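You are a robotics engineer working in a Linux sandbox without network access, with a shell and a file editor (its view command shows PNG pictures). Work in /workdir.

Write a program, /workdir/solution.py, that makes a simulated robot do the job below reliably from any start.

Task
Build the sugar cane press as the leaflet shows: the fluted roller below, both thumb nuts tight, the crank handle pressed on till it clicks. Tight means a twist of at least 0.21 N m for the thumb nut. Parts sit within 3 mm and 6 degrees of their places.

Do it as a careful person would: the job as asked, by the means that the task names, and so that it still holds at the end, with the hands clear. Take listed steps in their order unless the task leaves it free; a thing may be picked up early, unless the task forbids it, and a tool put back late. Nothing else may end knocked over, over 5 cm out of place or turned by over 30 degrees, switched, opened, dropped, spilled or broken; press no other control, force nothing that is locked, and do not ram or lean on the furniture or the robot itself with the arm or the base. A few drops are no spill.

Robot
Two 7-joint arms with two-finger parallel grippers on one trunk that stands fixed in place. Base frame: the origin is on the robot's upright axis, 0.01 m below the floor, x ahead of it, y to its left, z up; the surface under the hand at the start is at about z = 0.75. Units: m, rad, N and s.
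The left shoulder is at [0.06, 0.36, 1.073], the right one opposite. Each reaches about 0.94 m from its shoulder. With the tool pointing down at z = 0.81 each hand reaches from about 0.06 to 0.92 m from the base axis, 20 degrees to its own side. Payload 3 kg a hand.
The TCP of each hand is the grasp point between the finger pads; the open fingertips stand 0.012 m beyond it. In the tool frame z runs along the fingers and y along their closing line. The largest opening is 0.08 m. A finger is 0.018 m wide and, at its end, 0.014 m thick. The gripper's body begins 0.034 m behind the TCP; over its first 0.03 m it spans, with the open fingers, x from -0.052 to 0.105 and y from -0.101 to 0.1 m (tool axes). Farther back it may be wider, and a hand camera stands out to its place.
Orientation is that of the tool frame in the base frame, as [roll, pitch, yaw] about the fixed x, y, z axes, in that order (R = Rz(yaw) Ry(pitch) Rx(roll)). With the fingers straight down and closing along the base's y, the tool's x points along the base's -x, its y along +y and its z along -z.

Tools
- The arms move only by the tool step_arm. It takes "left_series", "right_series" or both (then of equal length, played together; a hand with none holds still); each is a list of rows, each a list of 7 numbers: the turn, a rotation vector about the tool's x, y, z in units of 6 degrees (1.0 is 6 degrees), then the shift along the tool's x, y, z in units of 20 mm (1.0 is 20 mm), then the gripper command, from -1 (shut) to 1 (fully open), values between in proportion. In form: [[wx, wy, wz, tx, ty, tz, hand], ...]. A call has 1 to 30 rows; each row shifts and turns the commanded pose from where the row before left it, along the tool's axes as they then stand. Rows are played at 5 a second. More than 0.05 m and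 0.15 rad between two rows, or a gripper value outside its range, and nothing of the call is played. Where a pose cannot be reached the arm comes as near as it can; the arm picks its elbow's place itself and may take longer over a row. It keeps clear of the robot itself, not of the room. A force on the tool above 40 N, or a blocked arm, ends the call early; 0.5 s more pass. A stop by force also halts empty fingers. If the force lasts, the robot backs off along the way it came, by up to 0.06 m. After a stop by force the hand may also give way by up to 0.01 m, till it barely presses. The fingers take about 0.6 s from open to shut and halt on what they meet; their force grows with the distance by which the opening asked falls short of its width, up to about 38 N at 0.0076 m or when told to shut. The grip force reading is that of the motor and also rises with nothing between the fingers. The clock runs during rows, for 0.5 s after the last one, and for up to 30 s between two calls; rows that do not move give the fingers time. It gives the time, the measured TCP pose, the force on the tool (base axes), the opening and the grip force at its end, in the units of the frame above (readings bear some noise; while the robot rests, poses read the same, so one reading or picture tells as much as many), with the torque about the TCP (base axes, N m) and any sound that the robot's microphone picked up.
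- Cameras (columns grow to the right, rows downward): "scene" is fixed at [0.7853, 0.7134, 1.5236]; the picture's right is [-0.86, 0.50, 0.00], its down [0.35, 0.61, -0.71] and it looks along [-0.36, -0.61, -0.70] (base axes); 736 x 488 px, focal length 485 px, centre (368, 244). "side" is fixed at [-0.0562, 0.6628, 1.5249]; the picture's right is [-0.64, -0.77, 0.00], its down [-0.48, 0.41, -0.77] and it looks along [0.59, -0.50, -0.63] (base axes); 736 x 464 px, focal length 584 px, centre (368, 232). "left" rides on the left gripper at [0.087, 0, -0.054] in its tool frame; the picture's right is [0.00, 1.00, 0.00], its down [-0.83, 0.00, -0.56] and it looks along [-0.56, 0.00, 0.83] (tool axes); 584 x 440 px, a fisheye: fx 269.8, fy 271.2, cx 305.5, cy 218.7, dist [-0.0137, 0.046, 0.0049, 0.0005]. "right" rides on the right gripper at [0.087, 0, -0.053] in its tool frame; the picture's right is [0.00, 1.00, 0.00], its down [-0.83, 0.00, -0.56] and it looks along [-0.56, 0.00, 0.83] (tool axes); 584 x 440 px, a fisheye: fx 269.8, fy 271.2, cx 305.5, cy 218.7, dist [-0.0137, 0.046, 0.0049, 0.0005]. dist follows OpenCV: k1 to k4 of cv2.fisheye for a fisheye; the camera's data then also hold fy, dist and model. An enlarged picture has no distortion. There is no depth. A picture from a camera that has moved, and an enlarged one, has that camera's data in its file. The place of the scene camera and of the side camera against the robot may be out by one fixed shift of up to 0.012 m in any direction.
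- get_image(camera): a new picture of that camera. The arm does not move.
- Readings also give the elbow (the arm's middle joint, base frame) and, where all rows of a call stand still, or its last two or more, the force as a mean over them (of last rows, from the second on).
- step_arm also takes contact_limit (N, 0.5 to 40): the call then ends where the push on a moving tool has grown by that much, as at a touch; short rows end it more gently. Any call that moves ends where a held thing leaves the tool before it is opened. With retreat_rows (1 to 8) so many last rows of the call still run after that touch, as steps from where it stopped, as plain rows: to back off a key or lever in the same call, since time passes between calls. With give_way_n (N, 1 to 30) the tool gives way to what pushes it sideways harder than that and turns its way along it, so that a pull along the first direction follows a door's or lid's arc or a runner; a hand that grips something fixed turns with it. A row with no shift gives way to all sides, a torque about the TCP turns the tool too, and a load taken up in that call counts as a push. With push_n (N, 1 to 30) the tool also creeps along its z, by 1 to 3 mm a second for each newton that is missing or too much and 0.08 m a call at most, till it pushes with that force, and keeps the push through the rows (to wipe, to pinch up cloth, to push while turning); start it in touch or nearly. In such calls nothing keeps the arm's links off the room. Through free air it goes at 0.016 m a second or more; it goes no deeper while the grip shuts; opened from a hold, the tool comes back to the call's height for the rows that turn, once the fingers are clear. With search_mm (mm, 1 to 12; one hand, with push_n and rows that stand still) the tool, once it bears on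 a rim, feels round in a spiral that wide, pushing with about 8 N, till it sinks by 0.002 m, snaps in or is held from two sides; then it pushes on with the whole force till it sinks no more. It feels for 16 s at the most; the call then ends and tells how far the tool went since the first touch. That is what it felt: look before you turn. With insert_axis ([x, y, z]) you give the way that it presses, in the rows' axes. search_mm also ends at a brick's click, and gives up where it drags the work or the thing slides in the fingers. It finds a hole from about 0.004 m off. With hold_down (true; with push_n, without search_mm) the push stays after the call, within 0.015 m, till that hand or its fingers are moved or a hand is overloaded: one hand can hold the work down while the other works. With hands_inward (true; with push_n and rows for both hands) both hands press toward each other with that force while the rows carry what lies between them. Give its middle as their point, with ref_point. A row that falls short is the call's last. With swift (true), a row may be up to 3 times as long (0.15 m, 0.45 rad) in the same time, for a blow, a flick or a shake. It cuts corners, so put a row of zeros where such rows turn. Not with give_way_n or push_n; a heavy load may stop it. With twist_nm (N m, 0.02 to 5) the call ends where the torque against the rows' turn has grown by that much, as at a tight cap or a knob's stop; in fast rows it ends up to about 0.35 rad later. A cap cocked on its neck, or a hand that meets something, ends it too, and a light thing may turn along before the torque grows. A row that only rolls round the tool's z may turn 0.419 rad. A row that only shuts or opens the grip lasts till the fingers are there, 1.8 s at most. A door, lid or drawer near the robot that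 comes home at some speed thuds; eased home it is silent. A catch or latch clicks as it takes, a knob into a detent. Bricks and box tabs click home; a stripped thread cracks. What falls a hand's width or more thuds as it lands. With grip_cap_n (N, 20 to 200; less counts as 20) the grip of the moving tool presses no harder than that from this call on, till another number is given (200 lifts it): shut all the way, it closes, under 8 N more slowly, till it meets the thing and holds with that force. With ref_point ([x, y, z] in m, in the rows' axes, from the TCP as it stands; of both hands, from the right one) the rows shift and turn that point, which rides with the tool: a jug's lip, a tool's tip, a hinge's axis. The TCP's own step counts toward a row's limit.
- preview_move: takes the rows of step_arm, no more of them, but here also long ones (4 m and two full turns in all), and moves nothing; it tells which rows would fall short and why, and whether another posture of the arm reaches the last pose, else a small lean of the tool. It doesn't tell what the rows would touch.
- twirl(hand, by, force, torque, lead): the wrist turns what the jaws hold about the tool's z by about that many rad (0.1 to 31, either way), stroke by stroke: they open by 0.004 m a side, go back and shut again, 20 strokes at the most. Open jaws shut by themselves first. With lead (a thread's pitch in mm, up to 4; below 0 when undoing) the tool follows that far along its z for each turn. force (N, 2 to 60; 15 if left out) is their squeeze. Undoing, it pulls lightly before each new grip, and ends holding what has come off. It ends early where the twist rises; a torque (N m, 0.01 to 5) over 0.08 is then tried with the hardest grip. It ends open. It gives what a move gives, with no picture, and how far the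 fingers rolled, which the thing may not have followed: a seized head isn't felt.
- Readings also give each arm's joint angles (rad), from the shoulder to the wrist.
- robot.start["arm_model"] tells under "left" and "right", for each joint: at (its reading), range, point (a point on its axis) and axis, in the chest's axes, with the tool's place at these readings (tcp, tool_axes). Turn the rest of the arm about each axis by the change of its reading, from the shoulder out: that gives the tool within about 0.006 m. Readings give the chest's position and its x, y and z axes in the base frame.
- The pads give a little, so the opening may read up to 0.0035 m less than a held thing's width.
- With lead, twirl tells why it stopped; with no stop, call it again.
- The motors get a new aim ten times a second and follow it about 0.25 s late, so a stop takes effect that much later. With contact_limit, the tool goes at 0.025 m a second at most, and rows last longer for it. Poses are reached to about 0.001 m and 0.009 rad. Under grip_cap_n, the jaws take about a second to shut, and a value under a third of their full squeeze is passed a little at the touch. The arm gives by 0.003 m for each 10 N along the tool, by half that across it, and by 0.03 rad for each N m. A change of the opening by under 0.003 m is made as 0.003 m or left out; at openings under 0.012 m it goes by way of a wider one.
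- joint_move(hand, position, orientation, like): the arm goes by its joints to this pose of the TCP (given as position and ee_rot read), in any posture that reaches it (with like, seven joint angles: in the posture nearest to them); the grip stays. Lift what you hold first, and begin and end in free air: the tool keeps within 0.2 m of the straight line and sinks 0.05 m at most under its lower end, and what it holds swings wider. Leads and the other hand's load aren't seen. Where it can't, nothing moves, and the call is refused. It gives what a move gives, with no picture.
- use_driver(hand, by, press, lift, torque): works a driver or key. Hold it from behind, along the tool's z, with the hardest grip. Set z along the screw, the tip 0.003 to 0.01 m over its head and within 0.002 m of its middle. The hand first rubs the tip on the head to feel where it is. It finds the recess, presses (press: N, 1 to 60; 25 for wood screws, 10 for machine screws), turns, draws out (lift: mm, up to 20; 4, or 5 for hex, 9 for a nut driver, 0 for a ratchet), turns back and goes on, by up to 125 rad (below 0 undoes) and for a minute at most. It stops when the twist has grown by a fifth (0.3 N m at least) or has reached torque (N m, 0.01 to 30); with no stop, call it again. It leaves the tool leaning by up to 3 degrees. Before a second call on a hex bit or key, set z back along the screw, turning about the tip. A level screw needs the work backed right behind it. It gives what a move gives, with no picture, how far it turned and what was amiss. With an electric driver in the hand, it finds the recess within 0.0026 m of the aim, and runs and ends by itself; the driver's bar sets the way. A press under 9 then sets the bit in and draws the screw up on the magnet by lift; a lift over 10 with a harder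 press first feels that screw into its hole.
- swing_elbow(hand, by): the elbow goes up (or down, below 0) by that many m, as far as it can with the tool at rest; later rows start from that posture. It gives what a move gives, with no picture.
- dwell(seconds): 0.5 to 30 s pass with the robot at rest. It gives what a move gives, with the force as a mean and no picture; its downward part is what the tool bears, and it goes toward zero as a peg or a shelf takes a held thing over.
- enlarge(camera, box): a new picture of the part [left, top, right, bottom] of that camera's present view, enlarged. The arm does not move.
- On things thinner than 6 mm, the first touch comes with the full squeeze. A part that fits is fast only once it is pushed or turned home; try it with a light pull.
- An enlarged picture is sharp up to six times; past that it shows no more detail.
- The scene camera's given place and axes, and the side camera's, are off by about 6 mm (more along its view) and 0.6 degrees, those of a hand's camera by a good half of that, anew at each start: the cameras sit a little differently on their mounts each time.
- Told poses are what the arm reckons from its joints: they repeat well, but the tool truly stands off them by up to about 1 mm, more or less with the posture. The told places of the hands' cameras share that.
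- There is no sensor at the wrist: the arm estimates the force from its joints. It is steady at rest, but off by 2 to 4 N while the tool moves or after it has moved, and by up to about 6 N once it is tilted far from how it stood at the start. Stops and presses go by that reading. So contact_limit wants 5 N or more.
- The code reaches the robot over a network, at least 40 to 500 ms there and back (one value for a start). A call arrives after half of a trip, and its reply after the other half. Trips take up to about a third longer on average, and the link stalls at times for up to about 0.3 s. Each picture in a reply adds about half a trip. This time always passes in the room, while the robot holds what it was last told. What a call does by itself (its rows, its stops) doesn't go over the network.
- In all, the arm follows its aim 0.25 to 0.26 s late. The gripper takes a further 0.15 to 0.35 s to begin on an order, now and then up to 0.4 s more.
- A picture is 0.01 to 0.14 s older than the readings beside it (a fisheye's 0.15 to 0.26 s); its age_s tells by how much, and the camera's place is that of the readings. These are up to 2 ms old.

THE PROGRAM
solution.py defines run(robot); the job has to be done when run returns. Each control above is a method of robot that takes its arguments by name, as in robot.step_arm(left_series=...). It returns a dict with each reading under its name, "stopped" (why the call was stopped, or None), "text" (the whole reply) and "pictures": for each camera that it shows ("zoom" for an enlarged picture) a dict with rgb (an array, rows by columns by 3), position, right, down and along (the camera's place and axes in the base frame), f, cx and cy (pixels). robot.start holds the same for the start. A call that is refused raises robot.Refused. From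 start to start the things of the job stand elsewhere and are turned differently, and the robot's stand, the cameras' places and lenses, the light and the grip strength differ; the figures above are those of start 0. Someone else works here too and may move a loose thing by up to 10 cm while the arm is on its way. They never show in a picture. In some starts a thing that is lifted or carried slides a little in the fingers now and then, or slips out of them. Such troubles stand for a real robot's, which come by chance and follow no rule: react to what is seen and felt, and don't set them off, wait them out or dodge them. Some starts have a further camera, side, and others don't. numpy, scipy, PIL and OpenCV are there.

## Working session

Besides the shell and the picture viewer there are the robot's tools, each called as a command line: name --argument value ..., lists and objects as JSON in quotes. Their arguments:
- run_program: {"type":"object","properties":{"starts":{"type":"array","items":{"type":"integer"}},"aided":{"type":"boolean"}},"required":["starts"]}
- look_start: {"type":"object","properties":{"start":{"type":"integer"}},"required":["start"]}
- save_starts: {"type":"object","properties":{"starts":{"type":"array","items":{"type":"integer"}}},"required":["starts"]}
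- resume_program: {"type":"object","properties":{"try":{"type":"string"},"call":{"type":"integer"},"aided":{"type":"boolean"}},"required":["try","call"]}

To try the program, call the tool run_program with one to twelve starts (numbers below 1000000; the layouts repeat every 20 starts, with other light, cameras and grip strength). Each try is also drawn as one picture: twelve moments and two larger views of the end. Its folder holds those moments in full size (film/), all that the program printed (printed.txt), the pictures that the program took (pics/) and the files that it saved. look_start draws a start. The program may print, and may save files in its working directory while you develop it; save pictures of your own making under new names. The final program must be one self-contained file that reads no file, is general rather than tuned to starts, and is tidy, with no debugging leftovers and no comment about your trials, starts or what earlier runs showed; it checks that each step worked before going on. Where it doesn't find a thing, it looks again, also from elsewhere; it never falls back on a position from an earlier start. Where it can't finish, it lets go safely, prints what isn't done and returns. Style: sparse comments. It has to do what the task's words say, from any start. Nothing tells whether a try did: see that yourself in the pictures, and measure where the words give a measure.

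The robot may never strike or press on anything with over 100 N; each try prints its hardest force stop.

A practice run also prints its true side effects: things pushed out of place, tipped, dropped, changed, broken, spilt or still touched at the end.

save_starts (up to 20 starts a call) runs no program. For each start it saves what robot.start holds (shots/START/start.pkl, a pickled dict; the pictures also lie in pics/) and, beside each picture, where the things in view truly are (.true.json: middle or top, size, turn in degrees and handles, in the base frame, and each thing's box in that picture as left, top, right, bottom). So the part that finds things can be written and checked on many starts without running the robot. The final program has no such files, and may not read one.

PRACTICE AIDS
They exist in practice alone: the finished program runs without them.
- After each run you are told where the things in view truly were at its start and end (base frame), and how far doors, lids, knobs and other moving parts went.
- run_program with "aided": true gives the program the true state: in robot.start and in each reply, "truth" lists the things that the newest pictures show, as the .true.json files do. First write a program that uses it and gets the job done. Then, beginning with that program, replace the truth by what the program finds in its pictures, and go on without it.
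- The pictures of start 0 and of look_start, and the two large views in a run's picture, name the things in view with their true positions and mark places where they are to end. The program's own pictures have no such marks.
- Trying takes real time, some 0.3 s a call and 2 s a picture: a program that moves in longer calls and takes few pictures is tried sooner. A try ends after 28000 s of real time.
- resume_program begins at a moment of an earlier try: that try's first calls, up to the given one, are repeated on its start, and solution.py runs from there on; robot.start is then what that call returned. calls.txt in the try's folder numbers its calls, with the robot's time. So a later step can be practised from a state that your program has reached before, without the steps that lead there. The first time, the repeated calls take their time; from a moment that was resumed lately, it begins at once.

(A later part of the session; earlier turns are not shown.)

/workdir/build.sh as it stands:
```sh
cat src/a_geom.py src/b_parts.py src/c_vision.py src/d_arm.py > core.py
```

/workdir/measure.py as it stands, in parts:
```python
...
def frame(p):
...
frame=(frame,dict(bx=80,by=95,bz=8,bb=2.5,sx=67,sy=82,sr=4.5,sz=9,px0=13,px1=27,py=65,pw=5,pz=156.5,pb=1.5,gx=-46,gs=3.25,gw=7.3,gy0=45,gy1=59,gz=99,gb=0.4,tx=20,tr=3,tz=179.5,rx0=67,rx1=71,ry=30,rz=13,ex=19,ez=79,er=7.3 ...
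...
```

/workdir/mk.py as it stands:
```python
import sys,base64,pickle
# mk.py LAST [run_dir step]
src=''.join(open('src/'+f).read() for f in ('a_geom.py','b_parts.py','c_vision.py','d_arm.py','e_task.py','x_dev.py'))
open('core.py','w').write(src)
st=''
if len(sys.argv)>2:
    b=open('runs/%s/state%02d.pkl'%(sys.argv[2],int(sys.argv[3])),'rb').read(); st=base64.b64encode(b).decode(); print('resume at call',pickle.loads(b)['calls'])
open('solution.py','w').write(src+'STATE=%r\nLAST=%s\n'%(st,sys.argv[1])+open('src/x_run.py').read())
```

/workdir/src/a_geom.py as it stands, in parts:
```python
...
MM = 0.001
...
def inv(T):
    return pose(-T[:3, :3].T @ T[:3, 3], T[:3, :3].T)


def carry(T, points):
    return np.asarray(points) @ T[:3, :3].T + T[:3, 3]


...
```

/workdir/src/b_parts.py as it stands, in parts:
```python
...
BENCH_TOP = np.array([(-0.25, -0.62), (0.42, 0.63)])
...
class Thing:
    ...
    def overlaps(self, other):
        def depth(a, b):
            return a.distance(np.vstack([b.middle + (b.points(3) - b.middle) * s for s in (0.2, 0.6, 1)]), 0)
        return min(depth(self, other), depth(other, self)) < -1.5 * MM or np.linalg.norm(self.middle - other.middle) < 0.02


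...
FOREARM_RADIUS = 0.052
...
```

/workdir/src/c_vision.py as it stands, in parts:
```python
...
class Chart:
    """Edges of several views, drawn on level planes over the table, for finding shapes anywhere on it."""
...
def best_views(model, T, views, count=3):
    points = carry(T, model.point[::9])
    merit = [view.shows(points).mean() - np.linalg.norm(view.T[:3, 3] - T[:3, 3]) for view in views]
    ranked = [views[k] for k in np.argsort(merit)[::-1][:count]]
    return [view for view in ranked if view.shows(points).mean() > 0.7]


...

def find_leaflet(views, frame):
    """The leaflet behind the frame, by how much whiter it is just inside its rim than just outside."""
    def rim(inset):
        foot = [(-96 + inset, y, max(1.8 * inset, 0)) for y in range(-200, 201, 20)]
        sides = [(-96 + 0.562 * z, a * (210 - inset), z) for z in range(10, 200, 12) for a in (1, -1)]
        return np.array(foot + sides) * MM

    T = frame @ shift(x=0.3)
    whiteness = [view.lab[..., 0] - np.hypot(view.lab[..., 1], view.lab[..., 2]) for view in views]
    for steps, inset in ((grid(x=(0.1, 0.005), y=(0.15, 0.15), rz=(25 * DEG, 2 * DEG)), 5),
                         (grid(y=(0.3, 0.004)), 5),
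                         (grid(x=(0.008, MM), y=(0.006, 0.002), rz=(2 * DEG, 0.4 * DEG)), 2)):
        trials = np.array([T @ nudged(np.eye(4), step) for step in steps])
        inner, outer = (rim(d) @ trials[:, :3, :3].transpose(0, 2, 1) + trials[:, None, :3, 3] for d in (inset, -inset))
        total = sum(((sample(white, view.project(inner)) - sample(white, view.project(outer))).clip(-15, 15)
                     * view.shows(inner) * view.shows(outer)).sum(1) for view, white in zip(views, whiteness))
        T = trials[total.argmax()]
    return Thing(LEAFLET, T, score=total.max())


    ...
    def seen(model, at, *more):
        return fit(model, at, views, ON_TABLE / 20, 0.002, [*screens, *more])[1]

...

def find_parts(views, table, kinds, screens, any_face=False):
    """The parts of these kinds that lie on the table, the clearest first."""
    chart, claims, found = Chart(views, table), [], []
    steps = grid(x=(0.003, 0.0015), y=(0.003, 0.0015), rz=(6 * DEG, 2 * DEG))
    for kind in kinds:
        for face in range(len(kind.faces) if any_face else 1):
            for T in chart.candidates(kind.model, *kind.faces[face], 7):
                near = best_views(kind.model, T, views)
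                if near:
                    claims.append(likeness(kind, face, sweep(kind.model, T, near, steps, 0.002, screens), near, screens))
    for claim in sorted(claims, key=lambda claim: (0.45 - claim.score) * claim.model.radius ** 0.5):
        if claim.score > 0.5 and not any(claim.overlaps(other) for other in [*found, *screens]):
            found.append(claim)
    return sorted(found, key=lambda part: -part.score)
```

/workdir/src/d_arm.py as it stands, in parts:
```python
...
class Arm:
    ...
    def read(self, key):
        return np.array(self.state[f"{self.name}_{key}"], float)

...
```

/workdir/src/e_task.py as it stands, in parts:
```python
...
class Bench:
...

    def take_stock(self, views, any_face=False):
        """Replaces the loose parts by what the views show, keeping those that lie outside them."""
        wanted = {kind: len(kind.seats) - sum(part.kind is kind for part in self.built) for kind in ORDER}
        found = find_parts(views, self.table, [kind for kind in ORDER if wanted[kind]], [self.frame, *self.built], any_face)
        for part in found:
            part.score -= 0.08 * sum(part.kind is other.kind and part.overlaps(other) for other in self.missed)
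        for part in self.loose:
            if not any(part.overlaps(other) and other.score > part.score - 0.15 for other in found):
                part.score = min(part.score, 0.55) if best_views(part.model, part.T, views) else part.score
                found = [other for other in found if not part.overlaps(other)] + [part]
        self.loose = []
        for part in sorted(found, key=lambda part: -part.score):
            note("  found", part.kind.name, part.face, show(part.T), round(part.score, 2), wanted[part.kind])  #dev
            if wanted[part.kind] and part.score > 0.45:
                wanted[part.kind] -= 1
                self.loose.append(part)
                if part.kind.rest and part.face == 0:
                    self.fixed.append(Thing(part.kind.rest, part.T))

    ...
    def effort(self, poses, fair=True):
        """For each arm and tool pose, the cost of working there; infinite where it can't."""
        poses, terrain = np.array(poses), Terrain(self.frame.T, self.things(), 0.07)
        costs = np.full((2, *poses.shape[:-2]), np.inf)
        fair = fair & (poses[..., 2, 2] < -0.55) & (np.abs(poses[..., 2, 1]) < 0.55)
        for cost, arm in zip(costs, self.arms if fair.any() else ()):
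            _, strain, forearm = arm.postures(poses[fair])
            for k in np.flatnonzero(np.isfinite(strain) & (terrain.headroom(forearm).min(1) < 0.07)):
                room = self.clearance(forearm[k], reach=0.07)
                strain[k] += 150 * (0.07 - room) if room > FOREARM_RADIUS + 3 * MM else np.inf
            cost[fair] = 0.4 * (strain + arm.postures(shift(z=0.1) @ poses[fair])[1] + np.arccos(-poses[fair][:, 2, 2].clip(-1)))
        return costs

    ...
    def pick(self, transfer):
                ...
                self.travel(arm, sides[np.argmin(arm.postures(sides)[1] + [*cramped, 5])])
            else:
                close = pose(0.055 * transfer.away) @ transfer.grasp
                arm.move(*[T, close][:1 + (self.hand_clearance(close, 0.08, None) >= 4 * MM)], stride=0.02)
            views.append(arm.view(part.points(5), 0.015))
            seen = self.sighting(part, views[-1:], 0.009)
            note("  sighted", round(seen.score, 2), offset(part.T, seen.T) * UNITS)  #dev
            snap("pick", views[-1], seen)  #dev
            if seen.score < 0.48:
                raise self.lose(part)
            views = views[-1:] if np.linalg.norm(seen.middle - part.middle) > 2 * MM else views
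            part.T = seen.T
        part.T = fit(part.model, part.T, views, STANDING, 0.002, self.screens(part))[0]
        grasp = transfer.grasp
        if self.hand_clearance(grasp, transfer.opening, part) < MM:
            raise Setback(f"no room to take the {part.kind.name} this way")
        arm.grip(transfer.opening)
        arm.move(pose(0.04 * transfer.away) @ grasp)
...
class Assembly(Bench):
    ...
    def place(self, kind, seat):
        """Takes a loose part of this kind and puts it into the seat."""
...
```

View /workdir/shots/16/pics/000_scene.png

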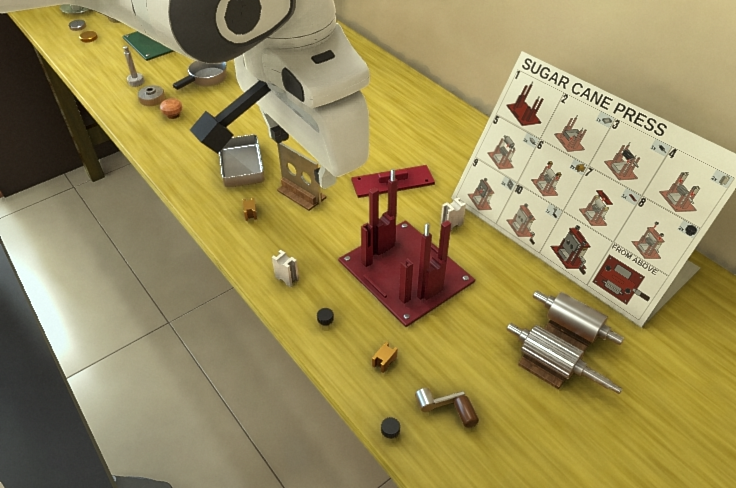

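```bash
cd /workdir && python3 - <<'E'
p='src/e_task.py'; s=open(p).read()
s=s.replace("if room > FOREARM_RADIUS + 3 * MM else","if room > FOREARM_RADIUS else")
s=s.replace('''            if seen.score < 0.48:
''','''            if seen.score < max(0.3, (0.48 if first else 0.4) - 0.07 * self.misses(part)):
''')
s=s.replace('''            part.score -= 0.08 * sum(part.kind is other.kind and part.overlaps(other) for other in self.missed)
''','''            part.score -= 0.08 * self.misses(part)
''')
s=s.replace('''    def take_stock(self''','''    def misses(self, part):
        """How often such a part was sought in vain at that place."""
        return sum(part.kind is other.kind and part.overlaps(other) for other in self.missed)

    def take_stock(self''')
s=s.replace("found = find_parts(views, self.table, [","found = find_parts(views, self.frame.T, [")
open(p,'w').write(s)
p='src/c_vision.py'; s=open(p).read()
s=s.replace('''def find_parts(views, table, kinds, screens, any_face=False):
    """The parts of these kinds that lie on the table, the clearest first."""
    chart, claims, found = Chart(views, table), [], []''','''def find_parts(views, frame, kinds, screens, any_face=False):
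    """The parts of these kinds that lie on the table around the frame, the clearest first."""
    chart, claims, found = Chart(views, frame[2, 3]), [], []''')
s=s.replace('''                near = best_views(kind.model, T, views)
                if near:''','''                near, place = best_views(kind.model, T, views), carry(inv(frame) @ T, kind.model.middle)[:2]
                if near and (BENCH_TOP[0] < place).all() and (place < BENCH_TOP[1]).all():''')
s=s.replace("\n\n\n\ndef find_leaflet","\n\n\ndef find_leaflet")
open(p,'w').write(s)
E
python3 mk.py 12; python3 lay.py 16
```

```text
16 ju:R0.8 fl:R0.2 ta:R0.3 ta:R(0)3.9>R0.3 8s sm:R0.4 sh:R0.5 sh:R0.5 to:L1.7 th:R0.6 th:R0.8 fe:R0.7 cr:R0.5
```

run_program --starts '[102,106,107,109,110,111,113,114,115,116,117,118]'

```text
start 102: the program ran to its end; ended at 1469 s after 481 calls; force stops 0; side effects: none; picture: runs/021_start102/film.png
truly, at the start (base frame, m): juice pan middle [0.366, 0.317, 0.754], turned -178.0 degrees; fluted roller middle [0.548, -0.32, 0.772], turned 149.0 degrees; smooth roller middle [0.631, -0.339, 0.772], turned 152.0 degrees; tall block middle [0.33, -0.142, 0.767], turned -152.0 degrees; short block middle [0.312, 0.197, 0.752], turned -113.0 degrees; tall block middle [0.558, 0.046, 0.767], turned -125.0 degrees; short block middle [0.462, 0.067, 0.752], turned -12.0 degrees; top bridge middle [0.439, 0.154, 0.753], turned 22.0 degrees; feed plate middle [0.57, 0.231, 0.796], turned -101.0 degrees; thumb nut middle [0.614, -0.084, 0.75], turned -37.0 degrees; thumb nut middle [0.347, -0.038, 0.75], turned -59.0 degrees; crank handle middle [0.395, -0.334, 0.752], turned -16.0 degrees; roller rest middle [0.593, -0.322, 0.747], turned -115.0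 degrees; plate rest middle [0.57, 0.231, 0.752], turned -101.0 degrees; cane press leaflet middle [0.807, -0.041, 0.873], turned -84.0 degrees
truly, at the end (base frame, m): juice pan middle [0.487, -0.1, 0.762], turned 95.0 degrees; fluted roller middle [0.489, -0.118, 0.82], turned -176.0 degrees; smooth roller middle [0.488, -0.101, 0.873], turned 4.0 degrees; tall block middle [0.483, -0.036, 0.847], turned 95.0 degrees; short block middle [0.483, -0.036, 0.885], turned 95.0 degrees; tall block middle [0.493, -0.165, 0.847], turned -86.0 degrees; short block middle [0.493, -0.166, 0.885], turned 94.0 degrees; top bridge middle [0.489, -0.102, 0.911], turned -86.0 degrees; feed plate middle [0.442, -0.105, 0.847], turned -85.0 degrees; thumb nut middle [0.473, -0.167, 0.916], turned 77.0 degrees; thumb nut middle [0.503, -0.034, 0.916], turned -70.0 degrees; crank handle middle [0.499, -0.23, 0.795], turned 5.0 degrees
Trying again: no fluted roller is in sight.

start 106: the program ran to its end; ended at 1470 s after 530 calls; force stops 0; side effects: none; picture: runs/021_start106/film.png
truly, at the start (base frame, m): juice pan middle [0.392, 0.21, 0.759], turned -106.0 degrees; fluted roller middle [0.397, -0.353, 0.777], turned 170.0 degrees; smooth roller middle [0.482, -0.341, 0.777], turned 173.0 degrees; tall block middle [0.621, -0.221, 0.771], turned -163.0 degrees; short block middle [0.327, 0.33, 0.757], turned -54.0 degrees; tall block middle [0.29, -0.159, 0.771], turned -105.0 degrees; short block middle [0.331, 0.004, 0.757], turned 173.0 degrees; top bridge middle [0.595, 0.039, 0.758], turned -62.0 degrees; feed plate middle [0.653, 0.265, 0.801], turned -104.0 degrees; thumb nut middle [0.605, -0.301, 0.755], turned -135.0 degrees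; thumb nut middle [0.436, -0.499, 0.755], turned -77.0 degrees; crank handle middle [0.272, -0.442, 0.757], turned -7.0 degrees; plate rest middle [0.653, 0.265, 0.757], turned -104.0 degrees; roller rest middle [0.441, -0.338, 0.752], turned -94.0 degrees; cane press leaflet middle [0.786, -0.151, 0.878], turned -90.0 degrees
truly, at the end (base frame, m): juice pan middle [0.469, -0.104, 0.767], turned -92.0 degrees; fluted roller middle [0.469, -0.122, 0.825], turned 178.0 degrees; smooth roller middle [0.47, -0.104, 0.878], turned 178.0 degrees; tall block middle [0.468, -0.169, 0.851], turned 88.0 degrees; short block middle [0.472, -0.038, 0.89], turned -92.0 degrees; tall block middle [0.473, -0.039, 0.851], turned 88.0 degrees; short block middle [0.468, -0.169, 0.89], turned -93.0 degrees; top bridge middle [0.47, -0.104, 0.915], turned -92.0 degrees; feed plate middle [0.424, -0.102, 0.852], turned 88.0 degrees; thumb nut middle [0.493, -0.04, 0.92], turned 41.0 degrees; thumb nut middle [0.447, -0.168, 0.92], turned -2.0 degrees; crank handle middle [0.464, -0.233, 0.8], turned 177.0 degrees
Trying again: the right hand didn't arrive (stopped in row 18 (right hand): the held thing left the tool; the commanded pose is now the measured one).
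Trying again: the right hand didn't arrive (stopped in row 16 (right hand): the held thing left the tool; the commanded pose is now the measured one).
Trying again: the left hand didn't arrive (stopped in row 27 (left hand): the held thing left the tool; the commanded pose is now the measured one).
Trying again: the short block isn't where it was seen.

start 107: the program ran to its end; ended at 159 s after 82 calls; force stops 0; side effects: none; picture: runs/021_start107/film.png
truly, at the start (base frame, m): juice pan middle [0.379, 0.14, 0.753], turned 35.0 degrees; fluted roller middle [0.505, -0.412, 0.77], turned 173.0 degrees; smooth roller middle [0.589, -0.395, 0.77], turned 177.0 degrees; tall block middle [0.376, -0.126, 0.765], turned 64.0 degrees; short block middle [0.381, -0.212, 0.75], turned -133.0 degrees; tall block middle [0.598, 0.033, 0.765], turned 16.0 degrees; short block middle [0.391, -0.023, 0.75], turned 9.0 degrees; top bridge middle [0.57, 0.121, 0.752], turned 178.0 degrees; feed plate middle [0.555, 0.228, 0.795], turned -103.0 degrees; thumb nut middle [0.652, -0.141, 0.749], turned 157.0 degrees; thumb nut middle [0.406, -0.512, 0.749], turned -163.0 degrees; crank handle middle [0.363, -0.426, 0.751], turned 20.0 degrees; roller rest middle [0.547, -0.395, 0.745], turned -91.0 degrees; cane press leaflet middle [0.791, 0.002, 0.871], turned -85.0 degrees; plate rest middle [0.555, 0.228, 0.751], turned -103.0 degrees
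truly, at the end (base frame, m): juice pan middle [0.523, -0.124, 0.761], turned -86.0 degrees; fluted roller middle [0.505, -0.412, 0.77], turned 173.0 degrees; smooth roller middle [0.589, -0.395, 0.77], turned 177.0 degrees; tall block middle [0.376, -0.126, 0.765], turned 64.0 degrees; short block middle [0.381, -0.212, 0.75], turned -133.0 degrees; tall block middle [0.598, 0.033, 0.765], turned 16.0 degrees; short block middle [0.391, -0.023, 0.75], turned 9.0 degrees; top bridge middle [0.57, 0.121, 0.752], turned 178.0 degrees; feed plate middle [0.555, 0.228, 0.795], turned -103.0 degrees; thumb nut middle [0.652, -0.141, 0.749], turned 157.0 degrees; thumb nut middle [0.406, -0.512, 0.749], turned -163.0 degrees; crank handle middle [0.363, -0.426, 0.751], turned 20.0 degrees; cane press leaflet middle [0.791, 0.002, 0.871], turned -85.0 degrees; roller rest middle [0.547, -0.395, 0.745], turned -91.0 degrees; plate rest middle [0.555, 0.228, 0.751], turned -103.0 degrees
Trying again: the fluted roller can't be taken to its seat.
Trying again: the fluted roller can't be taken to its seat.
Trying again: the fluted roller can't be taken to its seat.
Trying again: the fluted roller can't be taken to its seat.
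Trying again: the fluted roller can't be taken to its seat.
Trying again: the fluted roller can't be taken to its seat.
Trying again: the fluted roller can't be taken to its seat.
EXC the fluted roller couldn't be fitted

start 109: the program ran to its end; ended at 1279 s after 422 calls; force stops 0; side effects: none; picture: runs/021_start109/film.png
truly, at the start (base frame, m): juice pan middle [0.495, 0.165, 0.748], turned -23.0 degrees; fluted roller middle [0.729, -0.52, 0.765], turned -162.0 degrees; smooth roller middle [0.799, -0.47, 0.765], turned -159.0 degrees; tall block middle [0.678, 0.229, 0.76], turned -178.0 degrees; short block middle [0.558, -0.063, 0.745], turned -53.0 degrees; tall block middle [0.573, 0.039, 0.76], turned 159.0 degrees; short block middle [0.491, -0.115, 0.745], turned 103.0 degrees; top bridge middle [0.759, 0.015, 0.747], turned -17.0 degrees; feed plate middle [0.63, 0.134, 0.79], turned -61.0 degrees; thumb nut middle [0.51, -0.21, 0.744], turned 78.0 degrees; thumb nut middle [0.594, -0.384, 0.744], turned 164.0 degrees; crank handle middle [0.48, -0.588, 0.746], turned 3.0 degrees; plate rest middle [0.63, 0.134, 0.746], turned -61.0 degrees
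truly, at the end (base frame, m): juice pan middle [0.649, -0.226, 0.756], turned -87.0 degrees; fluted roller middle [0.65, -0.244, 0.813], turned -177.0 degrees; smooth roller middle [0.649, -0.226, 0.866], turned 3.0 degrees; tall block middle [0.652, -0.291, 0.84], turned -87.0 degrees; short block middle [0.652, -0.291, 0.878], turned 94.0 degrees; tall block middle [0.645, -0.161, 0.84], turned 93.0 degrees; short block middle [0.645, -0.161, 0.878], turned 93.0 degrees; top bridge middle [0.65, -0.227, 0.904], turned -87.0 degrees; feed plate middle [0.603, -0.23, 0.84], turned -87.0 degrees; thumb nut middle [0.633, -0.292, 0.909], turned 129.0 degrees; thumb nut middle [0.665, -0.16, 0.909], turned -177.0 degrees; crank handle middle [0.656, -0.356, 0.788], turned 17.0 degrees

start 110: the program ran to its end; ended at 1304 s after 417 calls; force stops 0; side effects: none; picture: runs/021_start110/film.png
truly, at the start (base frame, m): juice pan middle [0.374, 0.048, 0.752], turned 7.0 degrees; fluted roller middle [0.617, -0.404, 0.769], turned -148.0 degrees; smooth roller middle [0.672, -0.339, 0.769], turned -145.0 degrees; tall block middle [0.385, -0.192, 0.764], turned -149.0 degrees; short block middle [0.565, 0.168, 0.75], turned 139.0 degrees; tall block middle [0.48, 0.13, 0.764], turned -159.0 degrees; short block middle [0.428, -0.055, 0.75], turned -76.0 degrees; top bridge middle [0.435, 0.268, 0.751], turned 15.0 degrees; feed plate middle [0.574, 0.302, 0.794], turned -78.0 degrees; thumb nut middle [0.503, 0.048, 0.748], turned 1.0 degrees; thumb nut middle [0.399, -0.31, 0.748], turned 87.0 degrees; crank handle middle [0.427, -0.43, 0.75], turned 33.0 degrees; cane press leaflet middle [0.798, 0.06, 0.87], turned -85.0 degrees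; roller rest middle [0.639, -0.365, 0.744], turned -52.0 degrees; plate rest middle [0.574, 0.302, 0.75], turned -78.0 degrees
truly, at the end (base frame, m): juice pan middle [0.57, -0.084, 0.76], turned 95.0 degrees; fluted roller middle [0.57, -0.102, 0.817], turned -175.0 degrees; smooth roller middle [0.569, -0.084, 0.87], turned 4.0 degrees; tall block middle [0.564, -0.019, 0.844], turned 94.0 degrees; short block middle [0.564, -0.019, 0.883], turned 95.0 degrees; tall block middle [0.574, -0.149, 0.844], turned 94.0 degrees; short block middle [0.574, -0.149, 0.883], turned -86.0 degrees; top bridge middle [0.569, -0.085, 0.908], turned -85.0 degrees; feed plate middle [0.523, -0.088, 0.844], turned -85.0 degrees; thumb nut middle [0.584, -0.018, 0.913], turned 106.0 degrees; thumb nut middle [0.554, -0.15, 0.913], turned -170.0 degrees; crank handle middle [0.579, -0.213, 0.792], turned 7.0 degrees

start 111: the program ran to its end; ended at 1302 s after 427 calls; force stops 0; side effects: none; picture: runs/021_start111/film.png
truly, at the start (base frame, m): juice pan middle [0.379, 0.1, 0.75], turned 31.0 degrees; fluted roller middle [0.491, -0.45, 0.767], turned -171.0 degrees; smooth roller middle [0.567, -0.411, 0.767], turned -168.0 degrees; tall block middle [0.339, -0.092, 0.762], turned -24.0 degrees; short block middle [0.371, -0.328, 0.747], turned -158.0 degrees; tall block middle [0.378, -0.163, 0.762], turned -1.0 degrees; short block middle [0.703, 0.157, 0.747], turned -85.0 degrees; top bridge middle [0.559, 0.07, 0.749], turned -80.0 degrees; feed plate middle [0.499, 0.225, 0.792], turned -78.0 degrees; thumb nut middle [0.63, -0.088, 0.746], turned -97.0 degrees; thumb nut middle [0.647, -0.233, 0.746], turned -95.0 degrees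; crank handle middle [0.376, -0.523, 0.748], turned 26.0 degrees; cane press leaflet middle [0.784, -0.134, 0.868], turned -83.0 degrees; plate rest middle [0.499, 0.225, 0.748], turned -78.0 degrees; roller rest middle [0.527, -0.422, 0.742], turned -75.0 degrees
truly, at the end (base frame, m): juice pan middle [0.518, -0.161, 0.758], turned -85.0 degrees; fluted roller middle [0.52, -0.178, 0.815], turned -176.0 degrees; smooth roller middle [0.519, -0.161, 0.868], turned 4.0 degrees; tall block middle [0.523, -0.226, 0.842], turned -85.0 degrees; short block middle [0.513, -0.096, 0.88], turned 94.0 degrees; tall block middle [0.514, -0.096, 0.842], turned -85.0 degrees; short block middle [0.524, -0.226, 0.88], turned 93.0 degrees; top bridge middle [0.518, -0.161, 0.906], turned -85.0 degrees; feed plate middle [0.472, -0.165, 0.842], turned -85.0 degrees; thumb nut middle [0.503, -0.228, 0.911], turned -32.0 degrees; thumb nut middle [0.533, -0.095, 0.911], turned -27.0 degrees; crank handle middle [0.528, -0.29, 0.79], turned 161.0 degrees

start 113: the program ran to its end; ended at 333 s after 145 calls; force stops 0; side effects: none; picture: runs/021_start113/film.png
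truly, at the start (base frame, m): juice pan middle [0.431, 0.267, 0.747], turned 100.0 degrees; fluted roller middle [0.518, -0.309, 0.764], turned 149.0 degrees; smooth roller middle [0.601, -0.329, 0.764], turned 152.0 degrees; tall block middle [0.385, 0.072, 0.759], turned -129.0 degrees; short block middle [0.308, -0.124, 0.745], turned -70.0 degrees; tall block middle [0.402, 0.168, 0.759], turned -34.0 degrees; short block middle [0.693, 0.028, 0.745], turned -13.0 degrees; top bridge middle [0.578, 0.112, 0.746], turned 97.0 degrees; feed plate middle [0.628, 0.293, 0.789], turned -84.0 degrees; thumb nut middle [0.375, -0.078, 0.743], turned 168.0 degrees; thumb nut middle [0.463, 0.082, 0.743], turned 43.0 degrees; crank handle middle [0.435, -0.48, 0.745], turned -40.0 degrees; roller rest middle [0.563, -0.311, 0.739], turned -115.0 degrees; cane press leaflet middle [0.807, -0.146, 0.865], turned -98.0 degrees; plate rest middle [0.628, 0.293, 0.745], turned -84.0 degrees
truly, at the end (base frame, m): juice pan middle [0.517, -0.08, 0.755], turned 83.0 degrees; fluted roller middle [0.518, -0.309, 0.764], turned 149.0 degrees; smooth roller middle [0.601, -0.329, 0.764], turned 152.0 degrees; tall block middle [0.385, 0.072, 0.759], turned -129.0 degrees; short block middle [0.308, -0.124, 0.745], turned -70.0 degrees; tall block middle [0.402, 0.168, 0.759], turned -34.0 degrees; short block middle [0.693, 0.028, 0.745], turned -13.0 degrees; top bridge middle [0.578, 0.112, 0.746], turned 97.0 degrees; feed plate middle [0.628, 0.293, 0.789], turned -84.0 degrees; thumb nut middle [0.375, -0.078, 0.743], turned 168.0 degrees; thumb nut middle [0.463, 0.082, 0.743], turned 43.0 degrees; crank handle middle [0.435, -0.48, 0.745], turned -40.0 degrees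; roller rest middle [0.563, -0.311, 0.739], turned -115.0 degrees; cane press leaflet middle [0.807, -0.146, 0.865], turned -98.0 degrees
Trying again: no fluted roller is in sight.
Trying again: no fluted roller is in sight.
Trying again: the fluted roller can't be taken to its seat.
Trying again: the fluted roller can't be taken to its seat.
Trying again: the fluted roller can't be taken to its seat.
Trying again: the fluted roller can't be taken to its seat.
Trying again: the fluted roller can't be taken to its seat.
EXC the fluted roller couldn't be fitted

start 114: the program ran to its end; ended at 1266 s after 431 calls; force stops 1, the hardest at 40 N; side effects: none; picture: runs/021_start114/film.png
truly, at the start (base frame, m): juice pan middle [0.564, 0.278, 0.763], turned 140.0 degrees; fluted roller middle [0.594, -0.461, 0.781], turned 173.0 degrees; smooth roller middle [0.679, -0.446, 0.781], turned 176.0 degrees; tall block middle [0.707, -0.237, 0.776], turned 119.0 degrees; short block middle [0.431, -0.205, 0.761], turned 31.0 degrees; tall block middle [0.428, -0.102, 0.776], turned 27.0 degrees; short block middle [0.722, 0.197, 0.761], turned 63.0 degrees; top bridge middle [0.539, 0.043, 0.762], turned 164.0 degrees; feed plate middle [0.716, 0.092, 0.805], turned -115.0 degrees; thumb nut middle [0.402, -0.016, 0.759], turned 77.0 degrees; thumb nut middle [0.373, -0.376, 0.759], turned -140.0 degrees; crank handle middle [0.386, -0.557, 0.761], turned 17.0 degrees; cane press leaflet middle [0.865, -0.193, 0.882], turned -93.0 degrees; roller rest middle [0.637, -0.445, 0.756], turned -91.0 degrees
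truly, at the end (base frame, m): juice pan middle [0.577, -0.203, 0.771], turned 83.0 degrees; fluted roller middle [0.574, -0.22, 0.829], turned 173.0 degrees; smooth roller middle [0.576, -0.201, 0.882], turned 174.0 degrees; tall block middle [0.569, -0.267, 0.856], turned 83.0 degrees; short block middle [0.569, -0.267, 0.894], turned -96.0 degrees; tall block middle [0.584, -0.137, 0.856], turned -97.0 degrees; short block middle [0.583, -0.137, 0.894], turned 82.0 degrees; top bridge middle [0.577, -0.202, 0.92], turned 83.0 degrees; feed plate middle [0.531, -0.196, 0.856], turned 83.0 degrees; thumb nut middle [0.604, -0.14, 0.925], turned 30.0 degrees; thumb nut middle [0.549, -0.264, 0.925], turned -86.0 degrees; crank handle middle [0.562, -0.331, 0.804], turned -6.0 degrees
Trying again: the left hand didn't arrive (out of reach).
Trying again: the left hand didn't arrive (out of reach).
Trying again: the left hand didn't arrive (out of reach).
Trying again: the left hand didn't arrive (out of reach).
Trying again: the left hand didn't arrive (out of reach).
Trying again: the right hand didn't arrive (stopped in row 18 (right hand): the held thing left the tool; the commanded pose is now the measured one).

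start 115: the program ran to its end; ended at 417 s after 178 calls; force stops 0; side effects: none; picture: runs/021_start115/film.png
truly, at the start (base frame, m): juice pan middle [0.706, 0.112, 0.749], turned -51.0 degrees; fluted roller middle [0.395, -0.41, 0.767], turned 176.0 degrees; smooth roller middle [0.478, -0.389, 0.767], turned 179.0 degrees; tall block middle [0.521, 0.003, 0.762], turned 85.0 degrees; short block middle [0.3, -0.242, 0.747], turned 51.0 degrees; tall block middle [0.349, -0.037, 0.762], turned 74.0 degrees; short block middle [0.4, 0.018, 0.747], turned 64.0 degrees; top bridge middle [0.435, 0.082, 0.748], turned -1.0 degrees; feed plate middle [0.42, 0.225, 0.791], turned -119.0 degrees; thumb nut middle [0.453, -0.038, 0.745], turned 169.0 degrees; thumb nut middle [0.6, -0.299, 0.745], turned 153.0 degrees; crank handle middle [0.29, -0.372, 0.747], turned 0.0 degrees; plate rest middle [0.42, 0.225, 0.747], turned -119.0 degrees; cane press leaflet middle [0.768, -0.215, 0.868], turned -94.0 degrees; roller rest middle [0.436, -0.391, 0.742], turned -88.0 degrees
truly, at the end (base frame, m): juice pan middle [0.462, -0.172, 0.757], turned -93.0 degrees; fluted roller middle [0.46, -0.189, 0.815], turned 177.0 degrees; smooth roller middle [0.478, -0.389, 0.767], turned -178.0 degrees; tall block middle [0.457, -0.237, 0.842], turned 87.0 degrees; short block middle [0.3, -0.242, 0.747], turned 51.0 degrees; tall block middle [0.465, -0.107, 0.842], turned -93.0 degrees; short block middle [0.4, 0.018, 0.747], turned 64.0 degrees; top bridge middle [0.435, 0.082, 0.748], turned -1.0 degrees; feed plate middle [0.42, 0.225, 0.791], turned -119.0 degrees; thumb nut middle [0.453, -0.038, 0.745], turned 169.0 degrees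; thumb nut middle [0.6, -0.299, 0.745], turned 153.0 degrees; crank handle middle [0.29, -0.372, 0.747], turned 0.0 degrees; roller rest middle [0.436, -0.391, 0.742], turned -88.0 degrees; cane press leaflet middle [0.768, -0.215, 0.868], turned -94.0 degrees; palm knob middle [0.39, 0.523, 0.753], turned -93.0 degrees
Trying again: the fluted roller isn't where it was seen.
Trying again: the tall block isn't where it was seen.
Trying again: the smooth roller can't be taken to its seat.
Trying again: the smooth roller can't be taken to its seat.
Trying again: the smooth roller can't be taken to its seat.
Trying again: the smooth roller can't be taken to its seat.
Trying again: the smooth roller can't be taken to its seat.
Trying again: the smooth roller can't be taken to its seat.
Trying again: the smooth roller can't be taken to its seat.
EXC the smooth roller couldn't be fitted

start 116: the program ran to its end; ended at 307 s after 145 calls; force stops 0; side effects: none; picture: runs/021_start116/film.png
truly, at the start (base frame, m): juice pan middle [0.631, 0.268, 0.75], turned -23.0 degrees; fluted roller middle [0.789, -0.462, 0.768], turned -171.0 degrees; smooth roller middle [0.866, -0.424, 0.768], turned -168.0 degrees; tall block middle [0.546, -0.055, 0.762], turned 15.0 degrees; short block middle [0.575, 0.129, 0.748], turned -25.0 degrees; tall block middle [0.867, -0.125, 0.762], turned 85.0 degrees; short block middle [0.581, -0.292, 0.748], turned -73.0 degrees; top bridge middle [0.852, 0.038, 0.749], turned -22.0 degrees; feed plate middle [0.683, 0.117, 0.792], turned -77.0 degrees; thumb nut middle [0.549, -0.172, 0.746], turned 45.0 degrees; thumb nut middle [0.515, -0.392, 0.746], turned 106.0 degrees; crank handle middle [0.601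, -0.415, 0.748], turned -19.0 degrees; plate rest middle [0.683, 0.117, 0.748], turned -77.0 degrees
truly, at the end (base frame, m): juice pan middle [0.724, -0.164, 0.758], turned -88.0 degrees; fluted roller middle [0.724, -0.181, 0.815], turned 2.0 degrees; smooth roller middle [0.866, -0.424, 0.768], turned -173.0 degrees; tall block middle [0.721, -0.099, 0.842], turned 92.0 degrees; short block middle [0.575, 0.129, 0.748], turned -25.0 degrees; tall block middle [0.708, 0.033, 0.747], turned -84.0 degrees; short block middle [0.581, -0.292, 0.748], turned -73.0 degrees; top bridge middle [0.852, 0.038, 0.749], turned -22.0 degrees; feed plate middle [0.683, 0.123, 0.792], turned -75.0 degrees; thumb nut middle [0.549, -0.172, 0.746], turned 45.0 degrees; thumb nut middle [0.515, -0.392, 0.746], turned 106.0 degrees; crank handle middle [0.601, -0.415, 0.748], turned -19.0 degrees; plate rest middle [0.684, 0.117, 0.748], turned -76.0 degrees
Trying again: the right hand didn't arrive (stopped in row 20 (right hand): the held thing left the tool; the commanded pose is now the measured one).
Trying again: the tall block can't be taken to its seat.
Trying again: the tall block can't be taken to its seat.
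Trying again: the tall block can't be taken to its seat.
Trying again: the tall block can't be taken to its seat.
Trying again: the tall block can't be taken to its seat.
Trying again: the tall block can't be taken to its seat.
EXC the tall block couldn't be fitted

start 117: the program did not end by itself; ended at 80 s after 54 calls; force stops 0; side effects: none; picture: runs/021_start117/film.png
truly, at the start (base frame, m): juice pan middle [0.426, 0.341, 0.749], turned 106.0 degrees; fluted roller middle [0.441, -0.432, 0.766], turned -175.0 degrees; smooth roller middle [0.52, -0.398, 0.766], turned -172.0 degrees; tall block middle [0.672, -0.055, 0.761], turned -146.0 degrees; short block middle [0.558, -0.261, 0.746], turned 29.0 degrees; tall block middle [0.61, 0.085, 0.761], turned 128.0 degrees; short block middle [0.562, 0.019, 0.746], turned -86.0 degrees; top bridge middle [0.38, 0.055, 0.748], turned 94.0 degrees; feed plate middle [0.553, 0.259, 0.791], turned -68.0 degrees; thumb nut middle [0.628, -0.284, 0.745], turned -154.0 degrees; thumb nut middle [0.364, -0.065, 0.745], turned -104.0 degrees; crank handle middle [0.325, -0.352, 0.747], turned 10.0 degrees; plate rest middle [0.553, 0.259, 0.747], turned -68.0 degrees; roller rest middle [0.479, -0.407, 0.741], turned -79.0 degrees
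truly, at the end (base frame, m): juice pan middle [0.426, 0.341, 0.749], turned 106.0 degrees; fluted roller middle [0.441, -0.432, 0.766], turned -175.0 degrees; smooth roller middle [0.52, -0.398, 0.766], turned -172.0 degrees; tall block middle [0.672, -0.055, 0.761], turned -146.0 degrees; short block middle [0.558, -0.261, 0.746], turned 29.0 degrees; tall block middle [0.61, 0.085, 0.761], turned 128.0 degrees; short block middle [0.562, 0.019, 0.746], turned -86.0 degrees; top bridge middle [0.38, 0.055, 0.748], turned 94.0 degrees; feed plate middle [0.553, 0.259, 0.791], turned -68.0 degrees; thumb nut middle [0.628, -0.284, 0.745], turned -154.0 degrees; thumb nut middle [0.364, -0.065, 0.745], turned -104.0 degrees; crank handle middle [0.325, -0.352, 0.747], turned 10.0 degrees; plate rest middle [0.553, 0.259, 0.747], turned -68.0 degrees

start 118: the program ran to its end; ended at 940 s after 330 calls; force stops 0; side effects: none; picture: runs/021_start118/film.png
truly, at the start (base frame, m): juice pan middle [0.35, 0.264, 0.764], turned -142.0 degrees; fluted roller middle [0.481, -0.483, 0.782], turned -169.0 degrees; smooth roller middle [0.556, -0.442, 0.782], turned -166.0 degrees; tall block middle [0.351, 0.034, 0.776], turned -147.0 degrees; short block middle [0.321, -0.03, 0.762], turned -73.0 degrees; tall block middle [0.381, -0.176, 0.776], turned 113.0 degrees; short block middle [0.332, -0.301, 0.762], turned 112.0 degrees; top bridge middle [0.518, 0.038, 0.763], turned 41.0 degrees; feed plate middle [0.507, 0.177, 0.806], turned -69.0 degrees; thumb nut middle [0.298, -0.356, 0.76], turned 94.0 degrees; thumb nut middle [0.666, -0.221, 0.76], turned 5.0 degrees; crank handle middle [0.342, -0.492, 0.762], turned 0.0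 degrees; roller rest middle [0.516, -0.454, 0.757], turned -73.0 degrees; plate rest middle [0.507, 0.177, 0.762], turned -69.0 degrees
truly, at the end (base frame, m): juice pan middle [0.508, -0.19, 0.772], turned 93.0 degrees; fluted roller middle [0.508, -0.207, 0.83], turned -177.0 degrees; smooth roller middle [0.507, -0.19, 0.883], turned -177.0 degrees; tall block middle [0.51, -0.255, 0.856], turned 93.0 degrees; short block middle [0.51, -0.255, 0.895], turned -87.0 degrees; tall block middle [0.504, -0.124, 0.856], turned 93.0 degrees; short block middle [0.504, -0.125, 0.895], turned 93.0 degrees; top bridge middle [0.507, -0.191, 0.92], turned -87.0 degrees; feed plate middle [0.507, 0.177, 0.806], turned -69.0 degrees; thumb nut middle [0.385, -0.382, 0.764], turned -45.0 degrees; thumb nut middle [0.524, -0.124, 0.925], turned -45.0 degrees; crank handle middle [0.342, -0.492, 0.762], turned 0.0 degrees
Trying again: the right hand didn't arrive (stopped in row 5 (right hand): the held thing left the tool; the commanded pose is now the measured one).
Trying again: the right hand didn't arrive (stopped in row 5 (right hand): the held thing left the tool; the commanded pose is now the measured one).
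Trying again: the thumb nut can't be taken to its seat.
Trying again: the thumb nut can't be taken to its seat.
Trying again: the thumb nut can't be taken to its seat.
Trying again: the thumb nut can't be taken to its seat.
Trying again: the thumb nut can't be taken to its seat.
Trying again: the thumb nut can't be taken to its seat.
EXC the thumb nut couldn't be fitted
```

```bash
cd /workdir; tail -5 runs/021_start117/log.txt | cut -c1-200; tail -3 runs/021_start117/calls.txt; cat runs/021_start117/printed.txt | tail -5; ls runs/021_start117; for s in 107 113 102; do echo == $s; grep -E "found (flu|smo)|STEP [01] |SETB|PREV|plan" runs/021_start$s/log.txt | head -16 | cut -c1-170; done
```

```text
  16 calibrated right [ 513.6 -118.7  734.3    0.    -0.1   -6.1] [-2.34  1.39 -1.95  5.58  5.1  -4.02]
  29   straighten right [ 0.33 -0.8  -0.43  2.36 -0.3   1.54  0.03] [-0.1  -0.45  1.35]
  30           -> [-0.28 -0.71 -0.01  2.38 -0.01  1.48 -0.29] [-0.08 -0.32  1.37]
  42 calibrated left [ 511.9 -117.9  735.6    0.     0.1   -5.9] [ 1.83  5.94  7.55  3.23 -1.92  3.31]
52 76.9 s preview_move
53 79.7 s step_arm
54 79.9 s enlarge
calls.txt
film
film.png
log.txt
pics
printed.txt
solution.py
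== 107
  55   found fluted roller 0 [ 504.7 -394.2  770.2    0.1    0.    -0.5] 0.73 1
  55   found smooth roller 0 [ 588.9 -395.   769.9    0.1    0.    -0.5] 0.69 1
  55 STEP 0 juice pan 73.2 85
  55   plan right face None cost 1.04 width 0.003 [333. 185. 760.   0.  -0.   0.  35.] [ 586. -110.  769.   -0.   -0.   -0.  -86.]
  81 STEP 1 fluted roller 145.1 337
  81 SETBACK the fluted roller can't be taken to its seat
  82 SETBACK the fluted roller can't be taken to its seat
  82 SETBACK the fluted roller can't be taken to its seat
  82 SETBACK the fluted roller can't be taken to its seat
  82 SETBACK the fluted roller can't be taken to its seat
  82 SETBACK the fluted roller can't be taken to its seat
  82 SETBACK the fluted roller can't be taken to its seat
== 113
  54   found smooth roller 0 [ 525.2 -292.7  764.2   -0.    -0.   154.7] 0.66 1
  54   found smooth roller 0 [ 601.3 -328.3  764.5   -0.    -0.   154.8] 0.65 0
  54 STEP 0 juice pan 82.7 289
  54   plan right face None cost 0.57 width 0.003 [372. 243. 755.  -0.   0.   0. 100.] [453. -86. 764.   0.  -0.   0.  84.]
  80 STEP 1 fluted roller 144.0 355
  80 SETBACK no fluted roller is in sight
  87   found smooth roller 0 [ 525.6 -292.6  764.6   -0.     0.   155.2] 0.72 1
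 112   found smooth roller 0 [ 601.5 -328.2  764.5   -0.    -0.   154.8] 0.67 1
 112   found smooth roller 0 [ 525.4 -292.5  764.2   -0.    -0.   154.7] 0.64 0
 138   found smooth roller 0 [ 601.2 -328.4  765.1   -0.    -0.   154.7] 0.72 1
 138   found smooth roller 0 [ 525.2 -292.7  764.9   -0.    -0.   155. ] 0.66 0
 138 SETBACK no fluted roller is in sight
 145   found smooth roller 0 [ 601.2 -328.4  765.1   -0.    -0.   154.7] 0.72 1
 145   found fluted roller 1 [ 524.7 -296.6  757.2    0.     0.   -25.4] 0.65 1
 145 SETBACK the fluted roller can't be taken to its seat
 145 SETBACK the fluted roller can't be taken to its seat
== 102
  54   found smooth roller 0 [ 555.6 -304.7  770.9    0.    -0.   155.3] 0.64 1
  54   found smooth roller 0 [ 631.9 -339.9  770.8   -0.     0.   155.2] 0.56 0
  54 STEP 0 juice pan 85.8 292
  54   plan right face None cost 0.67 width 0.003 [382. 254. 762.  -0.   0.   0. 182.] [ 425. -117.  770.    0.    0.    0.   94.]
  79 STEP 1 fluted roller 146.3 355
  79 SETBACK no fluted roller is in sight
  86   found smooth roller 1 [ 558.  -305.2  765.    -0.    -0.   155.7] 0.66 1
 111   found smooth roller 0 [ 555.9 -304.8  770.6    0.    -0.   155.3] 0.65 1
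 111   found smooth roller 0 [ 632.3 -339.9  770.6   -0.    -0.   155.2] 0.56 0
 138   found smooth roller 0 [ 631.9 -339.8  770.9    0.     0.1  155.3] 0.69 1
 138   found fluted roller 0 [ 555.7 -304.7  770.7    0.    -0.   -24.8] 0.66 1
 138   plan right face None cost 0.50 width 0.0474 [ 552. -312.  773.    0.   -0.    0.   65.] [ 489. -109.  822.    0.    0.    0.   94.]
 162   plan left face None cost 0.39 width 0.022 [ 330. -141.  789.   12.    7.    0.  -62.] [ 483.  -36.  868.    1.  -14.    0. -176.]
 190   plan left face 0 cost 2.32 width 0.038 [ 559.   46.  780.    0.    0.    0. -125.] [595.  68. 780.   0.  -0.   0.  34.]
 206   plan right face None cost 0.32 width 0.022 [595.  68. 788. -12.  -8.  -0. 124.] [ 493. -165.  868.   -1.   14.    0.    4.]
 230   plan right face None cost 0.06 width 0.048 [ 632. -340.  773.   -0.    0.    0.   65.] [ 488. -101.  875.    0.    0.    0.   94.]
```

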